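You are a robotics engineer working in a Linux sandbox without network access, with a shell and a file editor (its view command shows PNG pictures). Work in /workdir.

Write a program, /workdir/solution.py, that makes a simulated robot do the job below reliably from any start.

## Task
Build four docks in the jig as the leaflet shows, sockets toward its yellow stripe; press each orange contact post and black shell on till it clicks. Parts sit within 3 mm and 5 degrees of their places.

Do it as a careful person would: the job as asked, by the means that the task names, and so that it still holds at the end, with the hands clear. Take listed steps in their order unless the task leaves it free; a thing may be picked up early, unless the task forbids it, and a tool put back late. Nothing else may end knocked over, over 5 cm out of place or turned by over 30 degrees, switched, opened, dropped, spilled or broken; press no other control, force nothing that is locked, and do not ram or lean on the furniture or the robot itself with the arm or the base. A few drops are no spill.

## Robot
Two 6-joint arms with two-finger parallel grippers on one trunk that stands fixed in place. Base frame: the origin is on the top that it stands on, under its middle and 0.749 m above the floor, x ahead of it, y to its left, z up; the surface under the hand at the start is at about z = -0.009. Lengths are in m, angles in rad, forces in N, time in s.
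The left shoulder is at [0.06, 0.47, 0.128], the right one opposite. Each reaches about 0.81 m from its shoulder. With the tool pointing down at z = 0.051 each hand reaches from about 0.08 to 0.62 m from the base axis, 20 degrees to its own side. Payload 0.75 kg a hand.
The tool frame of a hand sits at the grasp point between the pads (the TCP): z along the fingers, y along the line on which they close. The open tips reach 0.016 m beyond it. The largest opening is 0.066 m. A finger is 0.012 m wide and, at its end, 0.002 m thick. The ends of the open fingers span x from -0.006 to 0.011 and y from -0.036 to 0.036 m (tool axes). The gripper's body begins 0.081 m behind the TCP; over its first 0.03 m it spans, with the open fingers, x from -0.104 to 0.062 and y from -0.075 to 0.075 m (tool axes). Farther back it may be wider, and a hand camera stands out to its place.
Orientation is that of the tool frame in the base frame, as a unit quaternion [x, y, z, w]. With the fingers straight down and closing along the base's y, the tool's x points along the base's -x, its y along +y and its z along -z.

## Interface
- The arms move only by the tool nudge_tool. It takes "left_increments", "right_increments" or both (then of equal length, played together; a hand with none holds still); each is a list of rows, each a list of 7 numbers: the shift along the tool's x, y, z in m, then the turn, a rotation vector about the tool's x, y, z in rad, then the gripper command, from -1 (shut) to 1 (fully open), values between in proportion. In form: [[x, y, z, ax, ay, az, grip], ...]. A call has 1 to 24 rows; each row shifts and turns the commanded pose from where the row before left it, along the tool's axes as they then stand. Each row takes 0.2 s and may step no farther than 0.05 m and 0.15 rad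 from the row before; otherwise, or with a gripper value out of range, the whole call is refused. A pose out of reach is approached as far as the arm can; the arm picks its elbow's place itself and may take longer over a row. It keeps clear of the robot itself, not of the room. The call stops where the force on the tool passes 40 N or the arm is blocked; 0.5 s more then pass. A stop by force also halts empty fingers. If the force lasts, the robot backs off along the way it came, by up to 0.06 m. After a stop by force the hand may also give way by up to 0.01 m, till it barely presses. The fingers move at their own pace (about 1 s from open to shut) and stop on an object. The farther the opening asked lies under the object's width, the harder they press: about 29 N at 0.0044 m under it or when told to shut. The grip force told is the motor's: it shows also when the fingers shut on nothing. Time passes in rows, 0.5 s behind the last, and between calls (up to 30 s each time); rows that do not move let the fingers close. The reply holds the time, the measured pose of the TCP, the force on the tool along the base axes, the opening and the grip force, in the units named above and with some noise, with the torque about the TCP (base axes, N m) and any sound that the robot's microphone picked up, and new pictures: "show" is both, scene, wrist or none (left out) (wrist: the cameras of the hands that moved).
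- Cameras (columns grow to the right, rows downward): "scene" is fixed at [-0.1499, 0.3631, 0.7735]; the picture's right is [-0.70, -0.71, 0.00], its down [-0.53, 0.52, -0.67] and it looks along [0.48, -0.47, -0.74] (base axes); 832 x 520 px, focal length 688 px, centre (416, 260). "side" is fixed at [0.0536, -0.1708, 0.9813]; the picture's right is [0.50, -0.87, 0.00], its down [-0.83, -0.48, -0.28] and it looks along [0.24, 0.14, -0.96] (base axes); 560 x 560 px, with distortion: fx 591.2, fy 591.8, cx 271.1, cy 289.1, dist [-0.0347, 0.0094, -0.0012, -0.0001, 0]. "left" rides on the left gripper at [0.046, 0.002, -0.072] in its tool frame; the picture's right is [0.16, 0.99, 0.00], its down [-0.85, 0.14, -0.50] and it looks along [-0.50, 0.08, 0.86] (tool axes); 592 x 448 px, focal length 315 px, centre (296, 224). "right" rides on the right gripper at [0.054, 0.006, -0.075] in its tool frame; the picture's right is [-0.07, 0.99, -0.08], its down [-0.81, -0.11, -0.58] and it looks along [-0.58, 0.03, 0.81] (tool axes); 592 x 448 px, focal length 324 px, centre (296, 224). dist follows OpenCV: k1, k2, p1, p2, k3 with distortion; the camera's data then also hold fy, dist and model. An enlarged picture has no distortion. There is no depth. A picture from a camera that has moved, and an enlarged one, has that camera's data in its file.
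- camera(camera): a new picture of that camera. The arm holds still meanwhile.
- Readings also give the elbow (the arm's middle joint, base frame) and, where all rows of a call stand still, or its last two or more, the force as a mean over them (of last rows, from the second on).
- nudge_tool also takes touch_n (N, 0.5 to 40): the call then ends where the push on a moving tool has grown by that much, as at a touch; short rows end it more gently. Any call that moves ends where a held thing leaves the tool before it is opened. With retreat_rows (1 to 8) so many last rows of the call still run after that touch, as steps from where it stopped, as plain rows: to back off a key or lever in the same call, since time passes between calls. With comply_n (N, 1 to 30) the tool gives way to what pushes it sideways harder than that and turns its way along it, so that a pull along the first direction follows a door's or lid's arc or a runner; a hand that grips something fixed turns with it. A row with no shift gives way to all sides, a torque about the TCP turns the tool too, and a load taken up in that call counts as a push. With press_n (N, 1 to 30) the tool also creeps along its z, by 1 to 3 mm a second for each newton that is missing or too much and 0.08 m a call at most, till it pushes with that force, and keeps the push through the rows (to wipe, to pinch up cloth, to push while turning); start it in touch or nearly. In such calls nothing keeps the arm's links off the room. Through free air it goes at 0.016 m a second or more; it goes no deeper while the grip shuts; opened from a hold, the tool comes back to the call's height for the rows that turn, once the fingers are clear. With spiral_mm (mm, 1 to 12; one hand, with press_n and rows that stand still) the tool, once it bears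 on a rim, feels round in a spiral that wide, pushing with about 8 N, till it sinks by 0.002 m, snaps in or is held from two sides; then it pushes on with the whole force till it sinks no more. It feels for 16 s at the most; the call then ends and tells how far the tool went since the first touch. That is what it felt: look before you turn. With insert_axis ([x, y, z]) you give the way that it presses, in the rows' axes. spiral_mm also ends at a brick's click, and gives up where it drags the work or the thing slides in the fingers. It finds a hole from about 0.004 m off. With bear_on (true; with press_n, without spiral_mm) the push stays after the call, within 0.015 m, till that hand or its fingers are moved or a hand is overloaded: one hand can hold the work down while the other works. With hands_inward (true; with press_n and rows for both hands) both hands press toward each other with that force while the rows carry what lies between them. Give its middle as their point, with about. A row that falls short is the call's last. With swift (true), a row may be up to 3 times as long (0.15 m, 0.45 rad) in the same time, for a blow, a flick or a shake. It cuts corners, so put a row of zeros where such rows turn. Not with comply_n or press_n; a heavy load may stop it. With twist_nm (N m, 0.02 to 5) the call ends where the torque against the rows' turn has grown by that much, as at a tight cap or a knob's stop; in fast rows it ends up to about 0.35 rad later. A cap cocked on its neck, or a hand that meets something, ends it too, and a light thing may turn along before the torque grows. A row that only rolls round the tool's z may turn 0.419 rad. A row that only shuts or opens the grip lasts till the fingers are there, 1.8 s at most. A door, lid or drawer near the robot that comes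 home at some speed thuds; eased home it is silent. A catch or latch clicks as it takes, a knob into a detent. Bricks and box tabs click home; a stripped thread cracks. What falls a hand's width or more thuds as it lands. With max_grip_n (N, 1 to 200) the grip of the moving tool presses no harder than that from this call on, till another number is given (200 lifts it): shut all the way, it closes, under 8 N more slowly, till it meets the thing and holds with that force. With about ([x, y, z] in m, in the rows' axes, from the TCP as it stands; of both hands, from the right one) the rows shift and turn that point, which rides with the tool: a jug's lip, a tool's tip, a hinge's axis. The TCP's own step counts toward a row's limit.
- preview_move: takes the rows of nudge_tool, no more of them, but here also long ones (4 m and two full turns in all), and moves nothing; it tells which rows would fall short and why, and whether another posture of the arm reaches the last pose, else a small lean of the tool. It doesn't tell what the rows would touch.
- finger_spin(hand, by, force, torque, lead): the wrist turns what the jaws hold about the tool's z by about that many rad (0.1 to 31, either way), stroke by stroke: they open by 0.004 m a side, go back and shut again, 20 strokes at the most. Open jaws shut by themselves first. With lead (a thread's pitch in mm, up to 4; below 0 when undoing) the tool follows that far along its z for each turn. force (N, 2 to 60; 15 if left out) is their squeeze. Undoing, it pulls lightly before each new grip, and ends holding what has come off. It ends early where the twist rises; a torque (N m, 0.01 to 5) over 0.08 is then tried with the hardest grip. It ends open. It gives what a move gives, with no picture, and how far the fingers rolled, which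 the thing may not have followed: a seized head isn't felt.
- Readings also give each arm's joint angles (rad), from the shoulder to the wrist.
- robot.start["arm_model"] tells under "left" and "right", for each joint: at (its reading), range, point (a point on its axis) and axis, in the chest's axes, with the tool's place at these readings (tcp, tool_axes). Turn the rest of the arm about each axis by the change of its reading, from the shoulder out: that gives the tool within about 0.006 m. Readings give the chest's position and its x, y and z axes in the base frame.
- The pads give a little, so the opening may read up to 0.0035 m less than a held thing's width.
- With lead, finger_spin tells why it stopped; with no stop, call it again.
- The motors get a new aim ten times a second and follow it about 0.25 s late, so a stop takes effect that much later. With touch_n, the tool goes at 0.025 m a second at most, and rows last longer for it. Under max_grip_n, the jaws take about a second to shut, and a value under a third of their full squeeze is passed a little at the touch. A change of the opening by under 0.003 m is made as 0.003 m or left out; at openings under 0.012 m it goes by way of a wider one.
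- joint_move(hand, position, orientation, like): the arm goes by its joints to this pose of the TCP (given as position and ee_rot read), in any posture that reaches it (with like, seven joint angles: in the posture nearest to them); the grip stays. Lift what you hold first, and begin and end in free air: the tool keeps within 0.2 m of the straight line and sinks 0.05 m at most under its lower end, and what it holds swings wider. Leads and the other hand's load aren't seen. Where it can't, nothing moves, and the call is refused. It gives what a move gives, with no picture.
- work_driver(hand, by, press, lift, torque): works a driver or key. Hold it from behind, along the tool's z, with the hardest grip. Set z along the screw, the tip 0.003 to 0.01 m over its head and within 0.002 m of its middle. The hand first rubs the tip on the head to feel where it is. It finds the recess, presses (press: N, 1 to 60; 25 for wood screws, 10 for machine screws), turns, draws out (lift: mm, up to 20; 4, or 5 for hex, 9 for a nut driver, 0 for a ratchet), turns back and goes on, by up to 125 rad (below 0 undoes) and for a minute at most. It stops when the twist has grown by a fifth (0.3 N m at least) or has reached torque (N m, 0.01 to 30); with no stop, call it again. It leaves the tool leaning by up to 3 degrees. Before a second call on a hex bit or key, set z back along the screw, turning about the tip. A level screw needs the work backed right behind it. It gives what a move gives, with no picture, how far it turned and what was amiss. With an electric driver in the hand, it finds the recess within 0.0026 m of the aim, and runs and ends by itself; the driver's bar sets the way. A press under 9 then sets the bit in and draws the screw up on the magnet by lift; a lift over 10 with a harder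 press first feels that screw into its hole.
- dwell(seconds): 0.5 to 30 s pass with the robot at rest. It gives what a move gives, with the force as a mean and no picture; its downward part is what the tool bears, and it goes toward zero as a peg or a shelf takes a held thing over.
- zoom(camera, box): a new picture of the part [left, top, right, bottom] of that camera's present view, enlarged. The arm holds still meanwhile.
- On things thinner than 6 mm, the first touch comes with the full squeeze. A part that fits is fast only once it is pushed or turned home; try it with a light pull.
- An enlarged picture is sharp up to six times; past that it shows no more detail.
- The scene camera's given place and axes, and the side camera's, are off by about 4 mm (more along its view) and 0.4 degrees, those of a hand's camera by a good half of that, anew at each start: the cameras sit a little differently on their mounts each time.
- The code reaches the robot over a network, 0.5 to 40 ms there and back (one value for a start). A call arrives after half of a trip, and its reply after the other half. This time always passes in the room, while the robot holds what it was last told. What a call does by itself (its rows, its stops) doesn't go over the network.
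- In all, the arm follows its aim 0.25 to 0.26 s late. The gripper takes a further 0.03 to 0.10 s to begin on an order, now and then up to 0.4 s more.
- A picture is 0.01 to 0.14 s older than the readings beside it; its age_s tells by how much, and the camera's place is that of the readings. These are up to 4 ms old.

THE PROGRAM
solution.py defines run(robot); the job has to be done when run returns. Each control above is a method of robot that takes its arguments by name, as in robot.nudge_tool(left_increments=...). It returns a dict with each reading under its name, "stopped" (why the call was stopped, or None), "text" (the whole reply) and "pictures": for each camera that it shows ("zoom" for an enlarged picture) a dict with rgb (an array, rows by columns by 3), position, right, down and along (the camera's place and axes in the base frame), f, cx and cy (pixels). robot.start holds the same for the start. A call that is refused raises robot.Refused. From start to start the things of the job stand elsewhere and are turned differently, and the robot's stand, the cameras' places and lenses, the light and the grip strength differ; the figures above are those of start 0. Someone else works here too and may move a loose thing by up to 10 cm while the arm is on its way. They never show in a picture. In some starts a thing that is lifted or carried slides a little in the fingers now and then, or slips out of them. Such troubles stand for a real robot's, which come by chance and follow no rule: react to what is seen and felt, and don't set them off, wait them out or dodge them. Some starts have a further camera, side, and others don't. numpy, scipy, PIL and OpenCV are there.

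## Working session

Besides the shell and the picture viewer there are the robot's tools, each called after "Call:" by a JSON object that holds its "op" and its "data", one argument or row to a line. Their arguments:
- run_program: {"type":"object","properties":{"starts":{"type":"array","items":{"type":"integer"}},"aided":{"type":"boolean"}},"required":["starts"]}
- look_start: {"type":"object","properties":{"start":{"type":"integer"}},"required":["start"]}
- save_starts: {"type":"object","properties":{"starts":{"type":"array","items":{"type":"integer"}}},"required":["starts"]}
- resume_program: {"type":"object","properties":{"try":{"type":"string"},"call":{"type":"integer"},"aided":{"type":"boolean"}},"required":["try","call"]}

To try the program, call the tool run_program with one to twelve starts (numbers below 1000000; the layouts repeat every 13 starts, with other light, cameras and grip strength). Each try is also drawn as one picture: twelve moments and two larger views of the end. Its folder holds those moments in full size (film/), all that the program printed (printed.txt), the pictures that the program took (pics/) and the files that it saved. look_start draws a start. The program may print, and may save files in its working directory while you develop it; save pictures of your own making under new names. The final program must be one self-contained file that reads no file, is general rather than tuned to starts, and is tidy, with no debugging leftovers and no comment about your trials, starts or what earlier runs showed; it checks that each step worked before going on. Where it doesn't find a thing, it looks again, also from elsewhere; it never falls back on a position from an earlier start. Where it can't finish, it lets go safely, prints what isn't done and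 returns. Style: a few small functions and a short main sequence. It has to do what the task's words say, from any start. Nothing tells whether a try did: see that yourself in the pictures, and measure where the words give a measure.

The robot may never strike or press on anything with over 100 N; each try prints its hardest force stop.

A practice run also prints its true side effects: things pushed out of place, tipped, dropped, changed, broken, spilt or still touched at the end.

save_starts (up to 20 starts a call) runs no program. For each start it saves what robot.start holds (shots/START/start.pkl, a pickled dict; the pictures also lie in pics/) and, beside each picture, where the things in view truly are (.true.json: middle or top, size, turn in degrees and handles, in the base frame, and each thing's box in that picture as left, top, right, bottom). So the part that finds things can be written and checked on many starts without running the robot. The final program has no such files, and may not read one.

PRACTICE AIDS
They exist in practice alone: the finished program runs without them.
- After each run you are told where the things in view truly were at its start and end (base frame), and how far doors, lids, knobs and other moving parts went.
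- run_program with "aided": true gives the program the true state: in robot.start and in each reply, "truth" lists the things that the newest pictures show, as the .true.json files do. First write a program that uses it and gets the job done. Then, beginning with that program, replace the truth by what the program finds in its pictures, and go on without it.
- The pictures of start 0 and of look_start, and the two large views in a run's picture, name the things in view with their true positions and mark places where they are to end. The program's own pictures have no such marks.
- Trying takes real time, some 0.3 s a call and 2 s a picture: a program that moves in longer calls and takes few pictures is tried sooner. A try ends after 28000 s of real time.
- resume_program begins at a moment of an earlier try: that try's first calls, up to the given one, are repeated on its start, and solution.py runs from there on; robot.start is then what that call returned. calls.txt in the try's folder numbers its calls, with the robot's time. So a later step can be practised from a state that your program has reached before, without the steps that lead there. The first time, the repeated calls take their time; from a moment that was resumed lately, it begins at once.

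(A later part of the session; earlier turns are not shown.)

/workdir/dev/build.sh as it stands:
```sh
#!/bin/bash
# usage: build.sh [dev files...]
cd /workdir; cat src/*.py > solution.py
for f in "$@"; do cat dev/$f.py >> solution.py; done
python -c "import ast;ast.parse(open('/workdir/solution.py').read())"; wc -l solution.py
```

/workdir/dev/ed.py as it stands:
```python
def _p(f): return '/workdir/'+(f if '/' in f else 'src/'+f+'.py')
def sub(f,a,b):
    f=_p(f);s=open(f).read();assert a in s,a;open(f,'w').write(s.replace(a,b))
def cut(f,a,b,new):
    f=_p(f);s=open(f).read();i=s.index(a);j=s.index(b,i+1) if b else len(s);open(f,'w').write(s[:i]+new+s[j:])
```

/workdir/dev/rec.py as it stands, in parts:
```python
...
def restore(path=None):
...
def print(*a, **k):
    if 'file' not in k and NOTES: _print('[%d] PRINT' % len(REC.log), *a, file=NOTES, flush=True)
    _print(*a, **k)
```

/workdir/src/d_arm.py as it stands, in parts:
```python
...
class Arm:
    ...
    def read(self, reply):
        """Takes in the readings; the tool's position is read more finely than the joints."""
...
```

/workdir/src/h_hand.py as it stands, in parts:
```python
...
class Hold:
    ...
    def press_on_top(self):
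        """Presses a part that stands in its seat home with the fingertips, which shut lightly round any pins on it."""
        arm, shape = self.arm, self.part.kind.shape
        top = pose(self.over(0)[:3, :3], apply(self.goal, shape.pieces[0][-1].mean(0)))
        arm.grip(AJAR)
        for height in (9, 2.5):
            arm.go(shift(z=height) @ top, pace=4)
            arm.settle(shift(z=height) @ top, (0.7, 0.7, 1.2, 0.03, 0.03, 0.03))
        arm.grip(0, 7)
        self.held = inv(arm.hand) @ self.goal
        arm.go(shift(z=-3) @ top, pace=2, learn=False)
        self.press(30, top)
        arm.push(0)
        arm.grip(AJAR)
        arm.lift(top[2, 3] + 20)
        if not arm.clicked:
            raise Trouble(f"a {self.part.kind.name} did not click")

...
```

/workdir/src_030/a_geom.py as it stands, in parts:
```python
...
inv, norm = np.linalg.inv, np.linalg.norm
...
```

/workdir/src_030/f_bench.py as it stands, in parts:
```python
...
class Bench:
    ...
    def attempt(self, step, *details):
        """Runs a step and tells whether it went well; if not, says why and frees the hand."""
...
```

Call:
{"op": "run_program", "data": {
  "starts": [33,36,103,108,116,117,114,209]
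}}

```text
start 33: the program ran to its end; ended at 3007 s after 1319 calls; force stops 0; side effects: none; picture: runs/035_start33/film.png
truly, at the start (base frame, m): base plate middle [0.263, 0.23, 0.007], turned 118.0 degrees; circuit board middle [0.393, 0.143, 0.009], turned -86.0 degrees; ring weight middle [0.344, 0.19, 0.001], turned 167.0 degrees; base plate middle [0.239, 0.457, 0.001], turned -144.0 degrees; circuit board middle [0.399, 0.073, 0.009], turned -86.0 degrees; ring weight middle [0.324, 0.143, 0.005], turned -86.0 degrees; base plate middle [0.341, 0.252, 0.007], turned 180.0 degrees; circuit board middle [0.404, 0.003, 0.009], turned -86.0 degrees; ring weight middle [0.327, 0.099, 0.005], turned -86.0 degrees; base plate middle [0.389, 0.323, 0.007], turned -84.0 degrees; circuit board middle [0.409, -0.067, 0.009], turned -86.0 degrees; ring weight middle [0.343, -0.024, 0.005], turned 111.0 degrees; contact post middle [0.307, 0.177, 0.002], turned 62.0 degrees; dock shell middle [0.284, -0.181, 0.018], turned -53.0 degrees; contact post middle [0.354, -0.065, 0.002], turned -150.0 degrees; dock shell middle [0.288, -0.265, 0.018], turned 178.0 degrees
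truly, at the end (base frame, m): base plate middle [0.242, 0.061, 0.021], turned -86.0 degrees; circuit board middle [0.247, -0.01, 0.021], turned -85.0 degrees; ring weight middle [0.246, 0.135, 0.022], turned 166.0 degrees; base plate middle [0.252, -0.083, 0.021], turned -86.0 degrees; circuit board middle [0.236, 0.134, 0.021], turned -84.0 degrees; ring weight middle [0.253, 0.063, 0.022], turned -87.0 degrees; base plate middle [0.236, 0.134, 0.021], turned -86.0 degrees; circuit board middle [0.253, -0.083, 0.021], turned -86.0 degrees; ring weight middle [0.257, -0.01, 0.022], turned -65.0 degrees; base plate middle [0.247, -0.011, 0.021], turned -86.0 degrees; ring weight middle [0.263, -0.082, 0.022], turned -122.0 degrees; contact post middle [0.238, -0.011, 0.036], turned 94.0 degrees; dock shell middle [0.242, 0.061, 0.035], turned -85.0 degrees; contact post middle [0.244, -0.084, 0.036], turned 94.0 degrees; dock shell middle [0.236, 0.134, 0.035], turned -86.0 degrees; contact post middle [0.233, 0.06, 0.036], turned -85.0 degrees
Setback: a plate is not where it was.
Dock 1 is done.
Dock 2 is done.
Dock 3 is done.
Dock 4 is done.
calls 1319 real 4679 in robot 4182 cpu 415 MB [255, 255]

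start 36: the program ran to its end; ended at 3263 s after 1533 calls; force stops 0; side effects: none; picture: runs/035_start36/film.png
truly, at the start (base frame, m): base plate middle [0.226, 0.179, 0.01], turned -29.0 degrees; circuit board middle [0.374, 0.11, 0.012], turned 119.0 degrees; ring weight middle [0.335, 0.148, 0.005], turned 173.0 degrees; base plate middle [0.253, 0.27, 0.01], turned -72.0 degrees; circuit board middle [0.393, 0.042, 0.012], turned -72.0 degrees; ring weight middle [0.305, 0.116, 0.005], turned -95.0 degrees; base plate middle [0.306, 0.207, 0.01], turned 127.0 degrees; circuit board middle [0.403, -0.025, 0.012], turned -81.0 degrees; ring weight middle [0.323, 0.061, 0.008], turned -81.0 degrees; base plate middle [0.36, 0.313, 0.012], turned 120.0 degrees; circuit board middle [0.413, -0.091, 0.012], turned -81.0 degrees; ring weight middle [0.34, 0.034, 0.005], turned 109.0 degrees; contact post middle [0.342, -0.207, 0.005], turned -128.0 degrees; dock shell middle [0.275, -0.209, 0.021], turned -31.0 degrees; contact post middle [0.327, -0.002, 0.005], turned -137.0 degrees; dock shell middle [0.29, -0.299, 0.021], turned 103.0 degrees
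truly, at the end (base frame, m): base plate middle [0.232, 0.087, 0.023], turned -81.0 degrees; circuit board middle [0.232, 0.087, 0.024], turned -82.0 degrees; ring weight middle [0.242, 0.088, 0.024], turned 167.0 degrees; base plate middle [0.265, -0.117, 0.023], turned -81.0 degrees; circuit board middle [0.254, -0.05, 0.024], turned -81.0 degrees; ring weight middle [0.253, 0.02, 0.024], turned -148.0 degrees; base plate middle [0.253, -0.05, 0.023], turned -81.0 degrees; circuit board middle [0.243, 0.018, 0.024], turned -81.0 degrees; ring weight middle [0.263, -0.048, 0.024], turned -90.0 degrees; base plate middle [0.243, 0.019, 0.023], turned -81.0 degrees; circuit board middle [0.265, -0.116, 0.024], turned -81.0 degrees; ring weight middle [0.275, -0.115, 0.024], turned 52.0 degrees; contact post middle [0.256, -0.117, 0.038], turned -81.0 degrees; dock shell middle [0.243, 0.019, 0.037], turned -81.0 degrees; contact post middle [0.234, 0.017, 0.038], turned -82.0 degrees; dock shell middle [0.232, 0.087, 0.037], turned -81.0 degrees
Setback: a ring is not where it was.
Dock 1 is done.
Dock 2 is done.
Dock 3 is done.
Dock 4 is done.
calls 1533 real 5440 in robot 4814 cpu 522 MB [289, 258]

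start 103: the program ran to its end; ended at 2707 s after 1234 calls; force stops 0; side effects: none; picture: runs/035_start103/film.png
truly, at the start (base frame, m): base plate middle [0.186, 0.202, 0.015], turned 104.0 degrees; circuit board middle [0.366, 0.128, 0.018], turned -77.0 degrees; ring weight middle [0.286, 0.163, 0.013], turned -77.0 degrees; base plate middle [0.185, 0.285, 0.015], turned -119.0 degrees; circuit board middle [0.381, 0.059, 0.018], turned -77.0 degrees; ring weight middle [0.302, 0.134, 0.009], turned 129.0 degrees; base plate middle [0.316, 0.229, 0.015], turned -100.0 degrees; circuit board middle [0.397, -0.011, 0.018], turned -77.0 degrees; ring weight middle [0.315, 0.087, 0.009], turned -109.0 degrees; base plate middle [0.32, 0.332, 0.015], turned 33.0 degrees; circuit board middle [0.412, -0.08, 0.018], turned -77.0 degrees; ring weight middle [0.316, 0.03, 0.013], turned -77.0 degrees; contact post middle [0.312, -0.03, 0.01], turned -165.0 degrees; dock shell middle [0.281, -0.224, 0.027], turned -61.0 degrees; contact post middle [0.389, -0.147, 0.01], turned -29.0 degrees; dock shell middle [0.285, -0.31, 0.027], turned 96.0 degrees
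truly, at the end (base frame, m): base plate middle [0.241, -0.047, 0.029], turned -77.0 degrees; circuit board middle [0.209, 0.096, 0.03], turned -76.0 degrees; ring weight middle [0.235, 0.026, 0.03], turned -74.0 degrees; base plate middle [0.256, -0.118, 0.029], turned -77.0 degrees; circuit board middle [0.225, 0.024, 0.03], turned -76.0 degrees; ring weight middle [0.218, 0.098, 0.03], turned 78.0 degrees; base plate middle [0.208, 0.095, 0.029], turned -77.0 degrees; circuit board middle [0.243, -0.047, 0.03], turned -77.0 degrees; ring weight middle [0.252, -0.045, 0.03], turned -163.0 degrees; base plate middle [0.225, 0.024, 0.029], turned -77.0 degrees; circuit board middle [0.257, -0.118, 0.03], turned -78.0 degrees; ring weight middle [0.267, -0.115, 0.03], turned -56.0 degrees; contact post middle [0.216, 0.022, 0.045], turned -76.0 degrees; dock shell middle [0.256, -0.118, 0.044], turned -77.0 degrees; contact post middle [0.233, -0.049, 0.045], turned 103.0 degrees; dock shell middle [0.208, 0.095, 0.044], turned -77.0 degrees
Setback: a plate is not where it was.
Dock 1 is done.
Dock 2 is done.
Dock 3 is done.
Dock 4 is done.
calls 1234 real 4248 in robot 3801 cpu 348 MB [250, 221]

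start 108: the program ran to its end; ended at 2846 s after 1290 calls; force stops 0; side effects: none; picture: runs/035_start108/film.png
truly, at the start (base frame, m): base plate middle [0.266, 0.182, 0.009], turned 6.0 degrees; circuit board middle [0.376, 0.04, 0.012], turned -105.0 degrees; ring weight middle [0.323, 0.104, 0.007], turned -105.0 degrees; base plate middle [0.285, 0.254, 0.009], turned -117.0 degrees; circuit board middle [0.359, -0.026, 0.012], turned -105.0 degrees; ring weight middle [0.328, 0.07, 0.004], turned -77.0 degrees; base plate middle [0.364, 0.136, 0.009], turned -107.0 degrees; circuit board middle [0.342, -0.092, 0.012], turned -105.0 degrees; ring weight middle [0.301, 0.02, 0.007], turned -105.0 degrees; base plate middle [0.374, 0.227, 0.009], turned -130.0 degrees; circuit board middle [0.325, -0.158, 0.012], turned -105.0 degrees; ring weight middle [0.291, -0.022, 0.007], turned -105.0 degrees; contact post middle [0.284, -0.054, 0.016], turned -88.0 degrees; dock shell middle [0.153, -0.242, 0.02], turned 58.0 degrees; contact post middle [0.272, -0.095, 0.016], turned 67.0 degrees; dock shell middle [0.113, -0.31, 0.02], turned 158.0 degrees
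truly, at the end (base frame, m): base plate middle [0.211, 0.012, 0.023], turned -105.0 degrees; circuit board middle [0.229, 0.08, 0.023], turned -103.0 degrees; ring weight middle [0.22, 0.009, 0.024], turned -164.0 degrees; base plate middle [0.228, 0.08, 0.023], turned -105.0 degrees; circuit board middle [0.195, -0.055, 0.023], turned -104.0 degrees; ring weight middle [0.238, 0.078, 0.024], turned -119.0 degrees; base plate middle [0.175, -0.124, 0.023], turned -105.0 degrees; circuit board middle [0.211, 0.012, 0.023], turned -105.0 degrees; ring weight middle [0.204, -0.057, 0.024], turned -103.0 degrees; base plate middle [0.194, -0.055, 0.023], turned -105.0 degrees; circuit board middle [0.175, -0.124, 0.023], turned -105.0 degrees; ring weight middle [0.185, -0.126, 0.024], turned -104.0 degrees; contact post middle [0.219, 0.082, 0.038], turned -103.0 degrees; dock shell middle [0.228, 0.08, 0.037], turned -105.0 degrees; contact post middle [0.186, -0.053, 0.038], turned 76.0 degrees; dock shell middle [0.211, 0.012, 0.037], turned -105.0 degrees
Setback: a post did not click.
Setback: the left arm stopped: stopped in row 3 (left hand): the held thing left the tool; the commanded pose is now the measured one.
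Dock 1 is done.
Dock 2 is done.
Dock 3 is done.
Dock 4 is done.
calls 1290 real 4823 in robot 4368 cpu 374 MB [252, 252]

start 116: the program ran to its end; ended at 2864 s after 1384 calls; force stops 0; side effects: none; picture: runs/035_start116/film.png
truly, at the start (base frame, m): base plate middle [0.186, 0.202, 0.015], turned 104.0 degrees; circuit board middle [0.366, 0.128, 0.018], turned -77.0 degrees; ring weight middle [0.286, 0.163, 0.013], turned -77.0 degrees; base plate middle [0.185, 0.285, 0.015], turned -119.0 degrees; circuit board middle [0.381, 0.059, 0.018], turned -77.0 degrees; ring weight middle [0.302, 0.134, 0.009], turned 129.0 degrees; base plate middle [0.316, 0.229, 0.015], turned -100.0 degrees; circuit board middle [0.397, -0.011, 0.018], turned -77.0 degrees; ring weight middle [0.315, 0.087, 0.009], turned -109.0 degrees; base plate middle [0.32, 0.332, 0.015], turned 33.0 degrees; circuit board middle [0.412, -0.08, 0.018], turned -77.0 degrees; ring weight middle [0.316, 0.03, 0.013], turned -77.0 degrees; contact post middle [0.312, -0.03, 0.01], turned -165.0 degrees; dock shell middle [0.281, -0.224, 0.027], turned -61.0 degrees; contact post middle [0.389, -0.147, 0.01], turned -29.0 degrees; dock shell middle [0.285, -0.31, 0.027], turned 96.0 degrees
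truly, at the end (base frame, m): base plate middle [0.241, -0.047, 0.029], turned -77.0 degrees; circuit board middle [0.226, 0.025, 0.03], turned -77.0 degrees; ring weight middle [0.235, 0.028, 0.03], turned -78.0 degrees; base plate middle [0.257, -0.118, 0.029], turned -77.0 degrees; circuit board middle [0.208, 0.096, 0.03], turned -77.0 degrees; ring weight middle [0.251, -0.045, 0.03], turned -98.0 degrees; base plate middle [0.208, 0.096, 0.029], turned -77.0 degrees; circuit board middle [0.242, -0.047, 0.03], turned -76.0 degrees; ring weight middle [0.218, 0.098, 0.03], turned -164.0 degrees; base plate middle [0.225, 0.025, 0.029], turned -77.0 degrees; circuit board middle [0.257, -0.118, 0.03], turned -77.0 degrees; ring weight middle [0.267, -0.115, 0.03], turned -54.0 degrees; contact post middle [0.216, 0.023, 0.045], turned -77.0 degrees; dock shell middle [0.257, -0.118, 0.044], turned -77.0 degrees; dock shell middle [0.208, 0.096, 0.044], turned -78.0 degrees; contact post middle [0.199, 0.094, 0.045], turned 103.0 degrees
Dock 1 is done.
Dock 2 is done.
Dock 3 is done.
Dock 4 is done.
calls 1384 real 4784 in robot 4325 cpu 386 MB [258, 226]

start 117: the program ran to its end; ended at 2672 s after 1204 calls; force stops 0; side effects: none; picture: runs/035_start117/film.png
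truly, at the start (base frame, m): base plate middle [0.25, 0.165, 0.006], turned -108.0 degrees; circuit board middle [0.41, 0.063, 0.008], turned -83.0 degrees; ring weight middle [0.33, 0.122, 0.0], turned -154.0 degrees; base plate middle [0.276, 0.243, 0.006], turned -29.0 degrees; circuit board middle [0.418, -0.005, 0.008], turned -83.0 degrees; ring weight middle [0.342, 0.061, 0.004], turned -83.0 degrees; base plate middle [0.354, 0.167, 0.006], turned -109.0 degrees; circuit board middle [0.426, -0.073, 0.008], turned -83.0 degrees; ring weight middle [0.333, 0.029, 0.0], turned -47.0 degrees; base plate middle [0.369, 0.239, 0.006], turned -66.0 degrees; circuit board middle [0.435, -0.141, 0.008], turned -83.0 degrees; ring weight middle [0.355, -0.009, 0.0], turned -35.0 degrees; contact post middle [0.354, -0.09, 0.013], turned 96.0 degrees; dock shell middle [0.315, -0.267, 0.017], turned -49.0 degrees; contact post middle [0.38, -0.126, 0.001], turned 176.0 degrees; dock shell middle [0.302, -0.343, 0.017], turned 90.0 degrees
truly, at the end (base frame, m): base plate middle [0.258, 0.048, 0.019], turned -83.0 degrees; circuit board middle [0.267, -0.021, 0.02], turned -83.0 degrees; ring weight middle [0.268, 0.05, 0.02], turned -93.0 degrees; base plate middle [0.283, -0.162, 0.019], turned -83.0 degrees; circuit board middle [0.276, -0.093, 0.02], turned -83.0 degrees; ring weight middle [0.276, -0.02, 0.02], turned -83.0 degrees; base plate middle [0.275, -0.092, 0.019], turned -83.0 degrees; circuit board middle [0.284, -0.162, 0.02], turned -83.0 degrees; ring weight middle [0.285, -0.092, 0.02], turned -16.0 degrees; base plate middle [0.266, -0.022, 0.019], turned -83.0 degrees; circuit board middle [0.258, 0.048, 0.02], turned -81.0 degrees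; ring weight middle [0.293, -0.161, 0.02], turned 57.0 degrees; contact post middle [0.249, 0.047, 0.035], turned 99.0 degrees; dock shell middle [0.266, -0.022, 0.034], turned -83.0 degrees; contact post middle [0.267, -0.094, 0.035], turned 97.0 degrees; dock shell middle [0.258, 0.048, 0.034], turned -83.0 degrees
Dock 1 is done.
Dock 2 is done.
Dock 3 is done.
Dock 4 is done.
calls 1204 real 4463 in robot 3964 cpu 402 MB [253, 253]

start 114: the program ran to its end; ended at 3638 s after 1653 calls; force stops 0; side effects: none; picture: runs/035_start114/film.png
truly, at the start (base frame, m): base plate middle [0.226, 0.179, 0.01], turned -29.0 degrees; circuit board middle [0.374, 0.11, 0.012], turned 119.0 degrees; ring weight middle [0.335, 0.148, 0.005], turned 173.0 degrees; base plate middle [0.253, 0.27, 0.01], turned -72.0 degrees; circuit board middle [0.393, 0.042, 0.012], turned -72.0 degrees; ring weight middle [0.305, 0.116, 0.005], turned -95.0 degrees; base plate middle [0.306, 0.207, 0.01], turned 127.0 degrees; circuit board middle [0.403, -0.025, 0.012], turned -81.0 degrees; ring weight middle [0.323, 0.061, 0.008], turned -81.0 degrees; base plate middle [0.36, 0.313, 0.012], turned 120.0 degrees; circuit board middle [0.413, -0.091, 0.012], turned -81.0 degrees; ring weight middle [0.34, 0.034, 0.005], turned 109.0 degrees; contact post middle [0.342, -0.207, 0.005], turned -128.0 degrees; dock shell middle [0.275, -0.209, 0.021], turned -31.0 degrees; contact post middle [0.327, -0.002, 0.005], turned -137.0 degrees; dock shell middle [0.29, -0.299, 0.021], turned 103.0 degrees
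truly, at the end (base frame, m): base plate middle [0.232, 0.088, 0.023], turned -81.0 degrees; circuit board middle [0.233, 0.088, 0.024], turned -80.0 degrees; ring weight middle [0.243, 0.09, 0.024], turned 175.0 degrees; base plate middle [0.264, -0.116, 0.023], turned -81.0 degrees; circuit board middle [0.254, -0.049, 0.024], turned -81.0 degrees; ring weight middle [0.254, 0.02, 0.024], turned -58.0 degrees; base plate middle [0.253, -0.049, 0.023], turned -81.0 degrees; circuit board middle [0.244, 0.019, 0.024], turned -81.0 degrees; ring weight middle [0.263, -0.048, 0.024], turned -81.0 degrees; base plate middle [0.243, 0.019, 0.023], turned -81.0 degrees; circuit board middle [0.265, -0.116, 0.024], turned -80.0 degrees; ring weight middle [0.275, -0.114, 0.024], turned -145.0 degrees; contact post middle [0.256, -0.118, 0.038], turned -80.0 degrees; dock shell middle [0.253, -0.049, 0.037], turned -82.0 degrees; contact post middle [0.235, 0.017, 0.038], turned -81.0 degrees; dock shell middle [0.232, 0.088, 0.037], turned -81.0 degrees
Setback: a shell is not where it was.
Setback: a shell did not click.
Setback: a post did not click.
Setback: a shell did not click.
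Dock 1 is done.
Dock 2 is done.
Dock 3 is done.
Dock 4 is done.
calls 1653 real 6297 in robot 5528 cpu 650 MB [313, 283]

start 209: the program ran to its end; ended at 3145 s after 1475 calls; force stops 1, the hardest at 40 N; side effects: none; picture: runs/035_start209/film.png
truly, at the start (base frame, m): base plate middle [0.248, 0.194, 0.013], turned -99.0 degrees; circuit board middle [0.399, 0.103, 0.015], turned -87.0 degrees; ring weight middle [0.33, 0.149, 0.011], turned -87.0 degrees; base plate middle [0.253, 0.291, 0.013], turned 132.0 degrees; circuit board middle [0.403, 0.035, 0.015], turned -87.0 degrees; ring weight middle [0.332, 0.105, 0.011], turned -87.0 degrees; base plate middle [0.366, 0.195, 0.013], turned -152.0 degrees; circuit board middle [0.401, -0.031, 0.015], turned -122.0 degrees; ring weight middle [0.348, 0.049, 0.007], turned -50.0 degrees; base plate middle [0.395, 0.271, 0.013], turned 147.0 degrees; circuit board middle [0.41, -0.101, 0.015], turned -87.0 degrees; ring weight middle [0.337, 0.019, 0.011], turned -87.0 degrees; contact post middle [0.324, -0.011, 0.008], turned -97.0 degrees; dock shell middle [0.266, -0.223, 0.024], turned 81.0 degrees; contact post middle [0.354, -0.059, 0.02], turned 86.0 degrees; dock shell middle [0.276, -0.308, 0.024], turned -113.0 degrees
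truly, at the end (base frame, m): base plate middle [0.246, 0.098, 0.026], turned -87.0 degrees; circuit board middle [0.247, 0.097, 0.027], turned -87.0 degrees; ring weight middle [0.257, 0.097, 0.027], turned -87.0 degrees; base plate middle [0.254, -0.042, 0.026], turned -87.0 degrees; circuit board middle [0.251, 0.028, 0.027], turned -86.0 degrees; ring weight middle [0.26, 0.029, 0.027], turned -172.0 degrees; base plate middle [0.258, -0.112, 0.026], turned -87.0 degrees; circuit board middle [0.255, -0.042, 0.027], turned -86.0 degrees; ring weight middle [0.265, -0.041, 0.027], turned -18.0 degrees; base plate middle [0.251, 0.028, 0.026], turned -87.0 degrees; circuit board middle [0.259, -0.112, 0.027], turned -87.0 degrees; ring weight middle [0.269, -0.112, 0.027], turned -55.0 degrees; contact post middle [0.241, 0.028, 0.041], turned -86.0 degrees; dock shell middle [0.258, -0.112, 0.04], turned -87.0 degrees; contact post middle [0.238, 0.096, 0.041], turned 93.0 degrees; dock shell middle [0.251, 0.028, 0.04], turned -87.0 degrees
Setback: a ring is not where it was.
Setback: a post did not click.
Setback: the right arm stopped: stopped in row 4 (right hand): the force on the tool passed its limit at 40 N (the readings are from after the stop); the commanded pose is now the measured one.
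Dock 1 is done.
Dock 2 is done.
Dock 3 is done.
Dock 4 is done.
calls 1475 real 4935 in robot 4408 cpu 443 MB [317, 286]
```

```bash
cd /workdir/dev; cat > y6.py <<'E'
import re,glob,sys,collections,numpy as np
C=collections.Counter()
for f in sorted(glob.glob('/workdir/runs/%s*/notes.txt'%sys.argv[1])):
    for blk in open(f).read().split('CHECKPOINT')[1:]:
        k=blk.split()[0]
        if 'PRESS 30' not in blk: continue
        pre,top=blk.split('PRESS 30')
        w=re.findall(r'\[(\d+)\]\s+grip 0.0 got (\S+)',pre)[-1]
        P=[(int(a),np.array(F.split(),float),np.array(d.replace('|',' ').split(),float)[:3]) for a,F,d in re.findall(r'push (\d+) F\(([^)]*)\) \[([^\]]*)\]',top) if int(a)>0]
        ok='Setback' not in top; C[k,ok]+=1
        s=sum([p[2] for p in P],np.zeros(3))
        if k=='post' or not ok: print(f.split('/')[-2],k,'call',w[0],'w',w[1],'to',P[-1][0] if P else 0,'F%.0f'%np.linalg.norm(P[-1][1]) if P else '',s.round(1),'' if ok else 'FAIL')
print(C)
E
python y6.py 035; for s in 108 209 114; do echo == $s; grep -v identify ../runs/035_start$s/notes.txt | cut -c1-120 | grep -B14 -E "did not click|passed its limit" | grep -v -E "held|track|PLAN"; done
```

```text
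035_start103 post call 256 w 6.9 to 24 F36 [ 2.6 -4.4 -2.9] 
035_start103 post call 1135 w 6.9 to 15 F23 [ 2.2 -1.3 -1.9] 
035_start108 post call 259 w 6.4 to 12 F18 [-1.9 -0.7 -1.6] 
035_start108 post call 481 w 6.4 to 0  [0. 0. 0.] 
035_start108 post call 947 w 13.0 to 9 F9 [ 3.6  0.3 -7.8] FAIL
035_start108 post call 1196 w 6.4 to 15 F23 [-1.7 -1.2 -1.9] 
035_start114 post call 353 w 6.5 to 9 F13 [ 1.  -0.4 -1.8] 
035_start114 shell call 464 w 0.0 to 27 F40 [ 3.2 -0.1 -0.5] FAIL
035_start114 post call 816 w 6.7 to 12 F17 [ 1.4 -0.8 -1.5] 
035_start114 post call 1104 w 12.4 to 12 F12 [ 2.7 -1.9 -6.3] FAIL
035_start114 post call 1164 w 6.7 to 9 F16 [ 0.6 -0.3 -1.6] 
035_start114 shell call 1230 w 0.0 to 21 F37 [ 6.3 -4.6 -2.3] FAIL
035_start114 post call 1549 w 6.7 to 6 F10 [-0.7 -0.1 -1.5] 
035_start116 post call 264 w 6.8 to 24 F38 [ 2.3 -5.4 -1.9] 
035_start116 post call 617 w 10.8 to 15 F23 [ 1.7 -1.  -1.6] 
035_start116 post call 983 w 6.8 to 15 F23 [ 2.2 -0.8 -1.8] 
035_start116 post call 1301 w 6.8 to 12 F17 [ 1.3 -0.2 -0.6] 
035_start117 post call 283 w 7.0 to 18 F26 [ 2.3 -0.2 -1.7] 
035_start117 post call 820 w 6.9 to 12 F19 [ 1.4 -0.6 -1.6] 
035_start117 post call 1103 w 7.1 to 18 F24 [ 3.3 -1.  -1.6] 
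035_start209 post call 327 w 9.7 to 21 F35 [-2.1 -8.4 -2.1] FAIL
035_start209 post call 397 w 6.5 to 12 F18 [-1.4  0.1 -1.6] 
035_start209 shell call 501 w 0.0 to 27 F29 [ 7.9  0.  -1.8] FAIL
035_start209 post call 804 w 6.5 to 12 F21 [ 1.9  0.  -1.9] 
035_start33 post call 291 w 6.5 to 12 F21 [-1.8 -0.5 -1.8] 
035_start33 post call 901 w 7.1 to 12 F21 [ 2.  -0.4 -1.5] 
035_start33 post call 1211 w 6.5 to 15 F22 [-1.9 -0.4 -2.4] 
035_start36 post call 527 w 6.8 to 15 F18 [ 2.3 -1.1 -1.1] 
035_start36 post call 1113 w 7.0 to 15 F19 [ 1.8 -0.3 -1.7] 
035_start36 post call 1421 w 6.6 to 18 F25 [-2.6 -0.3 -1.9] 
Counter({('shell', True): 32, ('post', True): 24, ('post', False): 3, ('shell', False): 3})
== 108
[932]   miss [-1.15 0.40 14.19|-0.0 0.6 -0.1] sc 0.96 0.83 0.78 0.86 0.50 goal [0.60 -0.04 0.00|0.0 0.0 -0.8] trim [0.28
[936]   miss [-0.22 0.34 10.16|-0.0 0.1 -0.2] sc 0.95 0.79 0.77 0.84 0.61 goal [0.61 -0.03 0.00|0.0 0.0 -0.6] trim [0.11
[938]   miss [-0.22 -0.06 1.57|0.2 0.3 -0.4] sc 0.93 0.80 0.78 0.80 0.64 goal [0.65 -0.14 0.00|0.0 0.0 -0.1] trim [0.24 
[938]   PRESS 21 (-34.7 -7.1 23.1 | 0.6 0.0 89.7)
[939]   push 6 F(0 5 13) [0.29 -0.02 -0.42|-0.0 -0.0 0.0] 
[940]   push 0 F(0 0 4) [0.03 0.25 0.48|0.1 -0.0 0.0] 
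[941]   grip 19.2 got 19.1 (-34.4 -7.4 23.2 | 0.6 0.1 89.7)
[943]   grip 14.0 got 14.3 (-33.7 -7.7 56.7 | -0.0 0.3 89.7)
[947]   grip 0.0 got 13.0 (-34.7 -8.4 35.6 | 0.5 0.2 90.2)
[948]   PRESS 30 (-34.5 -8.6 33.8 | 0.3 0.2 90.2)
[949]   push 6 F(-1 -1 6) [1.49 0.23 -2.35|0.0 -0.3 -0.0] 
[950]   push 9 F(2 6 6) [2.08 0.09 -5.43|0.1 -0.3 0.1] 
[951]   push 0 F(0 2 1) [-0.20 0.22 0.02|-0.2 0.1 -0.0] 
[952]   grip 14.0 got 13.0 (-32.4 -8.1 26.3 | 0.3 0.3 90.2)
[953] PRINT Setback: a post did not click.
== 209
[319]   push 6 F(2 -1 17) [-0.34 -0.50 -0.07|-0.5 -0.3 0.3] 
[320]   push 0 F(0 -3 -0) [0.25 -0.02 0.38|0.2 -0.1 0.3] 
[321]   grip 19.2 got 19.0 (-103.1 -8.1 22.2 | -1.6 -15.3 89.2)
[323]   grip 14.0 got 14.0 (-102.1 -8.4 61.2 | -1.9 -15.3 89.3)
[327]   grip 0.0 got 9.7 (-103.0 -7.3 36.8 | -1.5 -15.8 89.5)
[328]   PRESS 30 (-103.7 -7.6 33.7 | -0.8 -15.6 89.2)
[329]   push 6 F(0 -4 13) [0.09 -3.35 -1.03|-0.9 -0.2 0.6] 
[330]   push 9 F(2 0 20) [-0.73 -1.55 -0.68|-0.7 -0.2 0.7] 
[331]   push 12 F(6 -3 23) [0.04 -1.19 -0.07|-0.9 -0.3 0.8] 
[332]   push 15 F(7 -5 27) [-0.46 -1.55 0.02|-1.1 -0.6 1.2] 
[333]   push 18 F(8 -5 30) [-0.19 -0.72 -0.23|-1.3 -0.6 1.1] 
[334]   push 21 F(10 -9 32) [-0.82 -0.04 -0.09|-1.3 -0.4 1.3] 
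[335]   push 0 F(1 -0 4) [0.18 0.12 0.89|0.3 -0.0 0.1] 
[336]   grip 14.0 got 14.5 (-103.1 -15.9 34.4 | -3.9 -9.9 95.6)
[337] PRINT Setback: a post did not click.
--
[481]   push 6 F(-0 -9 8) [0.32 -0.87 -0.42|-1.2 0.3 -0.4] 
[482]   push 0 F(1 3 1) [-3.34 0.80 8.48|0.2 0.9 -0.0] 
[483]   grip 45.0 got 44.7 (-108.4 1.1 26.9 | -1.3 15.2 -91.2)
[485]   grip 14.0 got 13.8 (-110.5 2.1 75.4 | -2.1 15.5 -91.6)
[501]   grip 0.0 got 0.0 (-105.9 -0.1 44.8 | -1.1 15.9 -90.6)
[502]   PRESS 30 (-104.8 -0.4 39.2 | -0.1 15.9 -90.4)
[503]   push 6 F(3 9 14) [-0.02 -0.34 -0.24|-0.8 0.6 -0.2] 
[504]   push 9 F(3 3 15) [-0.04 -1.66 -0.58|-1.8 0.6 -0.4] 
[505]   push 12 F(4 0 18) [0.17 -0.81 -0.20|-2.0 0.8 -0.7] 
[506]   push 15 F(7 10 21) [1.05 -0.20 -0.43|-2.3 1.0 -0.7] 
[507]   push 18 F(4 2 22) [0.92 0.26 -0.05|-1.8 0.7 -0.7] 
[508]   push 21 F(4 -2 22) [1.90 0.55 0.04|-1.9 0.5 -0.8] 
[509]   push 24 F(5 3 25) [1.60 1.37 -0.12|-1.7 0.7 -0.6] 
[510]   push 27 F(4 6 28) [2.34 0.87 -0.27|-1.2 0.2 -0.4] 
[511] PRINT Setback: the right arm stopped: stopped in row 4 (right hand): the force on the tool passed its limit at 40 
== 114
[452]   grip 44.5 got 45.1 (-103.2 2.6 26.5 | -0.4 -1.7 -89.6)
[454]   grip 14.0 got 14.0 (-102.9 3.4 62.0 | -3.9 0.2 -89.4)
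[464]   grip 0.0 got 0.0 (-103.3 1.0 44.2 | -0.6 -1.6 -89.6)
[465]   PRESS 30 (-103.2 -0.6 38.8 | -0.1 -2.0 -89.6)
[466]   push 6 F(-2 -5 15) [1.03 0.48 -0.01|0.1 -0.2 -0.0] 
[467]   push 9 F(0 4 18) [0.99 0.26 -0.26|0.1 -0.1 0.1] 
[468]   push 12 F(1 2 17) [0.26 0.08 -0.37|0.1 0.0 0.2] 
[469]   push 15 F(-2 -5 18) [-0.01 -0.14 0.40|0.2 -0.2 -0.0] 
[470]   push 18 F(-2 -5 21) [0.39 -0.54 0.02|-0.0 -0.0 0.0] 
[471]   push 21 F(-3 -5 22) [0.33 -0.16 0.01|-0.0 -0.1 0.0] 
[472]   push 24 F(-1 2 29) [0.20 -0.09 -0.15|0.3 -0.0 0.1] 
[473]   push 27 F(3 14 37) [-0.03 0.01 -0.12|0.1 0.1 -0.0] 
[474]   push 0 F(-2 -9 -2) [-0.91 0.63 2.55|0.2 0.2 0.0] 
[475]   grip 14.0 got 14.0 (-102.0 1.5 48.4 | -0.6 -0.6 -89.5)
[476] PRINT Setback: a shell did not click.
--
[1092]   miss [0.32 -0.07 9.31|-0.7 -0.1 -0.1] sc 0.82 0.83 0.78 0.80 0.50 goal [0.67 0.91 0.00|0.0 0.0 -0.1] trim [-0.3
[1094]   miss [-0.02 0.21 1.57|-0.3 0.1 0.3] sc 0.79 0.85 0.78 0.74 0.63 goal [-0.34 1.08 0.00|0.0 0.0 -0.3] trim [-0.61
[1094]   PRESS 21 (33.9 -6.4 22.4 | 0.7 -0.4 89.4)
[1095]   push 6 F(1 2 12) [-0.07 0.05 -0.03|0.0 0.0 -0.0] 
[1096]   push 0 F(-1 0 3) [0.40 -0.17 0.12|-0.2 -0.0 0.1] 
[1097]   grip 19.0 got 18.9 (34.8 -6.2 22.2 | 0.6 -0.4 89.5)
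[1099]   grip 14.0 got 13.8 (34.8 -5.5 58.0 | 0.4 -0.3 89.6)
[1104]   grip 0.0 got 12.4 (34.4 -7.2 35.4 | 0.5 -0.7 88.7)
[1105]   PRESS 30 (34.2 -7.2 33.3 | 0.7 -0.7 89.1)
[1106]   push 6 F(1 2 9) [0.28 -0.24 -0.89|-0.0 -0.0 0.0] 
[1107]   push 9 F(1 2 11) [1.48 -0.67 -2.01|0.0 -0.3 -0.0] 
[1108]   push 12 F(2 5 11) [0.92 -0.99 -3.44|-0.1 -0.2 -0.1] 
[1109]   push 0 F(3 4 4) [-0.08 0.04 -0.36|0.1 0.1 -0.1] 
[1110]   grip 14.0 got 13.5 (35.6 -8.6 26.1 | 0.6 -0.9 89.0)
[1111] PRINT Setback: a post did not click.
--
[1219]   push 6 F(2 2 14) [0.26 -1.39 -1.70|-0.8 0.2 -0.3] 
[1220]   push 0 F(-1 -3 0) [0.10 0.50 0.57|0.0 -0.0 0.0] 
[1221]   grip 44.5 got 44.8 (33.4 1.3 21.5 | -1.1 13.7 -90.4)
[1223]   grip 14.0 got 13.8 (32.8 0.9 60.2 | -1.4 13.6 -90.5)
[1230]   grip 0.0 got 0.0 (34.7 1.0 44.8 | -0.3 15.5 -90.3)
[1231]   PRESS 30 (34.8 -0.8 38.8 | -0.4 14.5 -89.9)
[1232]   push 6 F(3 -2 16) [1.29 -1.39 -0.75|-0.5 -0.1 -0.4] 
[1233]   push 9 F(3 2 21) [0.60 -0.78 -0.48|-0.7 0.3 -0.7] 
[1234]   push 12 F(6 2 26) [1.64 -1.34 -0.28|-1.2 0.4 -0.9] 
[1235]   push 15 F(9 8 27) [0.40 0.09 -0.21|-1.1 0.8 -1.1] 
[1236]   push 18 F(8 4 32) [1.50 -0.53 -0.67|-1.4 0.6 -1.1] 
[1237]   push 21 F(10 8 35) [0.88 -0.61 0.06|-1.4 0.8 -1.2] 
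[1238]   push 0 F(-1 -2 3) [0.35 1.13 1.05|0.3 -0.0 -0.2] 
[1239]   grip 14.0 got 13.8 (40.8 -2.2 43.2 | -3.4 8.9 -96.0)
[1240] PRINT Setback: a shell did not click.
```

```bash
cd /workdir/dev; cat > e.py <<'E'
from ed import *
sub('h_hand','for height in (9, 2.5):','for height in (10, 4):')
E
python e.py; grep "CHECKPOINT post" ../runs/035_start108/notes.txt | tr '\n' ' '; echo; grep "CHECKPOINT post" ../runs/035_start114/notes.txt | tr '\n' ' '
cat > mr4.py <<'E'
def main(robot):
    bench = restore()[0]
    nest = [n for n in range(4) if len(bench.docks[n]) == 3][0]
    bench.attempt(advance, nest); print([len(d) for d in bench.docks])
E
./build.sh rec mr3 mr4
```

```text
[216] CHECKPOINT post nest 0 [4, 4, 4, 4, 4] [445] CHECKPOINT post nest 3 [4, 4, 4, 4, 4] [644] CHECKPOINT post nest 2 [4, 4, 4, 4, 4] [867] CHECKPOINT post nest 1 [4, 4, 4, 4, 4] [906] CHECKPOINT post nest 1 [4, 4, 4, 4, 4] [966] CHECKPOINT post nest 1 [4, 4, 4, 4, 4] [1005] CHECKPOINT post nest 1 [4, 4, 4, 4, 4] [1040] CHECKPOINT post nest 1 [4, 4, 4, 4, 4] [1112] CHECKPOINT post nest 1 [4, 4, 4, 4, 4] [1147] CHECKPOINT post nest 1 [4, 4, 4, 4, 4] 
[252] CHECKPOINT post nest 0 [4, 4, 4, 4, 4] [712] CHECKPOINT post nest 3 [4, 4, 4, 4, 4] [739] CHECKPOINT post nest 3 [4, 4, 4, 4, 4] [774] CHECKPOINT post nest 3 [4, 4, 4, 4, 4] [996] CHECKPOINT post nest 2 [4, 4, 4, 4, 4] [1031] CHECKPOINT post nest 2 [4, 4, 4, 4, 4] [1066] CHECKPOINT post nest 2 [4, 4, 4, 4, 4] [1128] CHECKPOINT post nest 2 [4, 4, 4, 4, 4] [1435] CHECKPOINT post nest 1 [4, 4, 4, 4, 4] [1462] CHECKPOINT post nest 1 [4, 4, 4, 4, 4] [1493] CHECKPOINT post nest 1 [4, 4, 4, 4, 4] 1794 solution.py
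```

```bash
cd /workdir/dev; echo /workdir/runs/035_start108/state_906.pkl > resume.txt; grep -v identify ../runs/035_start108/notes.txt | awk -F'[][]' '$2>=953 && $2<=1150' | grep -E "PLAN|PRINT|grip|held" | cut -c1-170
```

```text
[953] PRINT Setback: a post did not click.
[954]   grip 14.0 got 13.0 (-32.7 -7.9 52.5 | 0.2 0.4 90.2)
[966] PLAN post 1 24.90 left (-50.3 3.2 12.3 | 108.7 -1.0 -71.1) grip (-0.0 -1.0 16.1 | 180.0 -58.0 90.0) to (-185.4 -15.1 -9.5 | 90.0 -0.0 -160.9) spare 5 cpu 11.9 lag [
[977] PLAN post 1 26.22 left (-49.7 2.7 12.4 | 108.9 -1.0 -71.5) grip (-0.0 -1.0 16.1 | 180.0 -58.0 90.0) to (-185.5 -15.1 -9.5 | 90.0 -0.0 -161.3) spare 9 cpu 12.3 lag [
[981]   grip 22.2 got 22.7 (-56.6 0.5 38.5 | 1.3 -12.9 -161.8)
[990]   grip 0.0 got 13.0 (-64.2 0.0 5.8 | 0.3 -11.2 -161.3)
[991]   grip 0.0 got 12.3 (-64.2 0.0 5.8 | 0.3 -11.2 -161.3)
[993]   held post (-49.5 5.2 23.8 | 109.7 -0.2 -71.0) 0.88 moved [0.09 0.12 0.25|-0.2 0.5 0.5]
[1000]   held post (-186.5 -15.7 -0.0 | 90.7 -0.4 -161.2) 0.95 moved [-0.01 0.09 0.12|-0.8 -0.2 -0.1]
[1004]   grip 19.3 got 19.4 (-190.2 1.8 -10.9 | -0.1 -32.6 108.7)
[1005] PLAN post 1 10.59 left (-184.8 -13.8 -10.3 | 89.4 0.0 -161.3) grip (0.0 0.0 17.0 | 0.0 -48.0 -90.0) to (-150.5 -100.3 -19.8 | 0.0 0.0 180.0) spare 14 cpu 3.5 lag [
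[1011] PLAN post 1 10.72 left (-185.8 -13.9 -9.3 | 90.0 0.0 -161.3) grip (0.0 0.0 17.0 | 0.0 -48.0 -90.0) to (-190.6 0.0 -13.7 | 0.0 0.0 180.0) spare 14 cpu 3.6 lag [-1. 
[1015]   grip 27.2 got 26.8 (-197.8 22.8 14.1 | 0.0 41.7 108.6)
[1024]   grip 0.0 got 12.8 (-190.0 3.2 -8.7 | -0.5 42.5 108.2)
[1025]   grip 0.0 got 12.1 (-190.0 3.2 -8.7 | -0.5 42.5 108.2)
[1027]   held post (-185.0 -13.2 1.2 | 90.4 -0.1 -161.4) 0.88 moved [0.08 -0.14 -0.01|-0.5 -0.0 0.2]
[1034]   held post (-191.4 1.6 -2.6 | -0.4 -0.4 -179.6) 0.96 moved [-0.00 0.10 0.01|0.4 -0.1 -0.0]
[1039]   grip 19.2 got 19.1 (-190.0 0.2 3.3 | 0.6 -48.1 88.9)
[1040] PLAN post 1 1.02 left (-190.5 1.2 -14.6 | -0.5 -0.5 179.5) grip (0.0 0.0 14.0 | 0.0 0.0 -90.0) to (-35.1 -8.4 7.9 | 0.0 0.0 180.0) spare 14 cpu 0.2 lag [-1.  9. -1
[1046] PLAN post 1 0.98 left (-190.9 0.1 -13.7 | 0.0 -0.0 179.5) grip (0.0 0.0 14.0 | 0.0 0.0 -90.0) to (-35.1 -8.4 7.9 | 0.0 0.0 180.0) spare 14 cpu 0.2 lag [-2. 10. -3.
[1049]   grip 27.2 got 27.1 (-190.9 -1.5 39.1 | 0.3 0.1 89.6)
[1056]   grip 0.0 got 12.8 (-192.1 0.6 -1.2 | 0.6 0.4 88.8)
[1057]   grip 0.0 got 12.1 (-191.7 1.0 -1.3 | 0.4 0.3 88.8)
[1059]   held post (-191.5 0.7 -0.5 | -0.6 0.1 179.2) 0.92 moved [0.14 0.20 1.27|0.8 -0.0 -0.3]
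[1077]   grip 19.2 got 19.1 (-34.7 -6.6 22.0 | 0.2 0.3 90.0)
[1079]   grip 14.0 got 14.3 (-34.5 -6.0 59.8 | 0.4 0.3 90.0)
[1091]   held post (-189.2 2.3 6.4 | -5.9 -1.0 178.4) 0.59 moved [-0.43 0.96 3.75|5.6 1.8 -1.0]
[1098]   grip 19.2 got 19.4 (-186.9 11.6 13.0 | -1.5 -1.6 89.5)
[1099] PRINT Setback: the left arm stopped: stopped in row 3 (left hand): the held thing left the tool; the commanded pose is now the measured one.
[1100]   grip 19.4 got 19.4 (-187.0 10.9 50.4 | -1.8 -1.5 89.5)
[1112] PLAN post 1 13.43 left (-189.1 5.3 -9.5 | 90.0 0.0 169.1) grip (0.0 0.0 17.0 | 0.0 48.0 90.0) to (-190.6 0.0 -13.7 | 0.0 0.0 180.0) spare 14 cpu 4.0 lag [ 2. 19. -
[1115] PLAN post 1 13.44 left (-188.9 5.4 -9.5 | 90.0 0.0 169.2) grip (0.0 0.0 17.0 | 0.0 48.0 90.0) to (-190.6 0.0 -13.7 | 0.0 0.0 180.0) spare 14 cpu 3.7 lag [ 1. 16. -
[1121]   grip 27.2 got 27.7 (-182.3 44.4 11.3 | -0.4 -42.0 -100.6)
[1129]   grip 0.0 got 12.8 (-184.9 24.8 -10.0 | 0.1 -42.3 -101.0)
[1130]   grip 0.0 got 12.1 (-184.9 24.8 -10.0 | 0.1 -42.3 -101.0)
[1132]   held post (-188.2 7.5 -0.2 | 90.8 0.1 169.6) 0.81 moved [0.11 0.11 0.22|-0.2 0.1 0.1]
[1140]   held post (-193.3 0.4 -4.1 | -0.4 -0.8 -179.9) 0.85 moved [-0.07 0.24 -0.10|0.4 0.2 -0.0]
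[1146]   grip 19.2 got 19.1 (-191.8 -0.7 3.5 | -0.8 48.1 -90.9)
[1147] PLAN post 1 2.02 left (-191.1 0.6 -13.6 | -0.5 -0.4 179.4) grip (0.0 0.0 14.0 | 0.0 0.0 -90.0) to (-35.1 -8.4 7.9 | 0.0 0.0 180.0) spare 14 cpu 0.3 lag [ 3. 10. -2
```

Call:
{"op": "resume_program", "data": {
  "try": "035_start108",
  "call": 906
}}

```text
start 108: the program ran to its end; ended at 2088 s after 68 calls; force stops 0; side effects: none; picture: runs/036_start108/film.png
truly, at the start (base frame, m): base plate middle [0.266, 0.182, 0.009], turned 6.0 degrees; circuit board middle [0.376, 0.04, 0.012], turned -105.0 degrees; ring weight middle [0.323, 0.104, 0.007], turned -105.0 degrees; base plate middle [0.285, 0.254, 0.009], turned -117.0 degrees; circuit board middle [0.359, -0.026, 0.012], turned -105.0 degrees; ring weight middle [0.328, 0.07, 0.004], turned -77.0 degrees; base plate middle [0.364, 0.136, 0.009], turned -107.0 degrees; circuit board middle [0.342, -0.092, 0.012], turned -105.0 degrees; ring weight middle [0.301, 0.02, 0.007], turned -105.0 degrees; base plate middle [0.374, 0.227, 0.009], turned -130.0 degrees; circuit board middle [0.325, -0.158, 0.012], turned -105.0 degrees; ring weight middle [0.291, -0.022, 0.007], turned -105.0 degrees; contact post middle [0.284, -0.054, 0.016], turned -88.0 degrees; dock shell middle [0.153, -0.242, 0.02], turned 58.0 degrees; contact post middle [0.272, -0.095, 0.016], turned 67.0 degrees; dock shell middle [0.113, -0.31, 0.02], turned 158.0 degrees
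truly, at the end (base frame, m): base plate middle [0.21, 0.013, 0.023], turned -105.0 degrees; circuit board middle [0.228, 0.081, 0.023], turned -103.0 degrees; ring weight middle [0.221, 0.01, 0.024], turned -164.0 degrees; base plate middle [0.228, 0.081, 0.023], turned -105.0 degrees; circuit board middle [0.195, -0.055, 0.023], turned -104.0 degrees; ring weight middle [0.238, 0.079, 0.024], turned -119.0 degrees; base plate middle [0.175, -0.123, 0.023], turned -105.0 degrees; circuit board middle [0.21, 0.012, 0.023], turned -104.0 degrees; ring weight middle [0.204, -0.057, 0.024], turned -103.0 degrees; base plate middle [0.194, -0.055, 0.023], turned -105.0 degrees; circuit board middle [0.175, -0.124, 0.023], turned -105.0 degrees; ring weight middle [0.185, -0.126, 0.024], turned -104.0 degrees; contact post middle [0.219, 0.083, 0.038], turned -103.0 degrees; dock shell middle [0.228, 0.081, 0.037], turned -105.0 degrees; contact post middle [0.186, -0.052, 0.038], turned 76.0 degrees; dock shell middle [0.113, -0.31, 0.02], turned 158.0 degrees
[5, 4, 5, 5]
calls 68 real 211 in robot 200 cpu 13 MB [132, 120]
```

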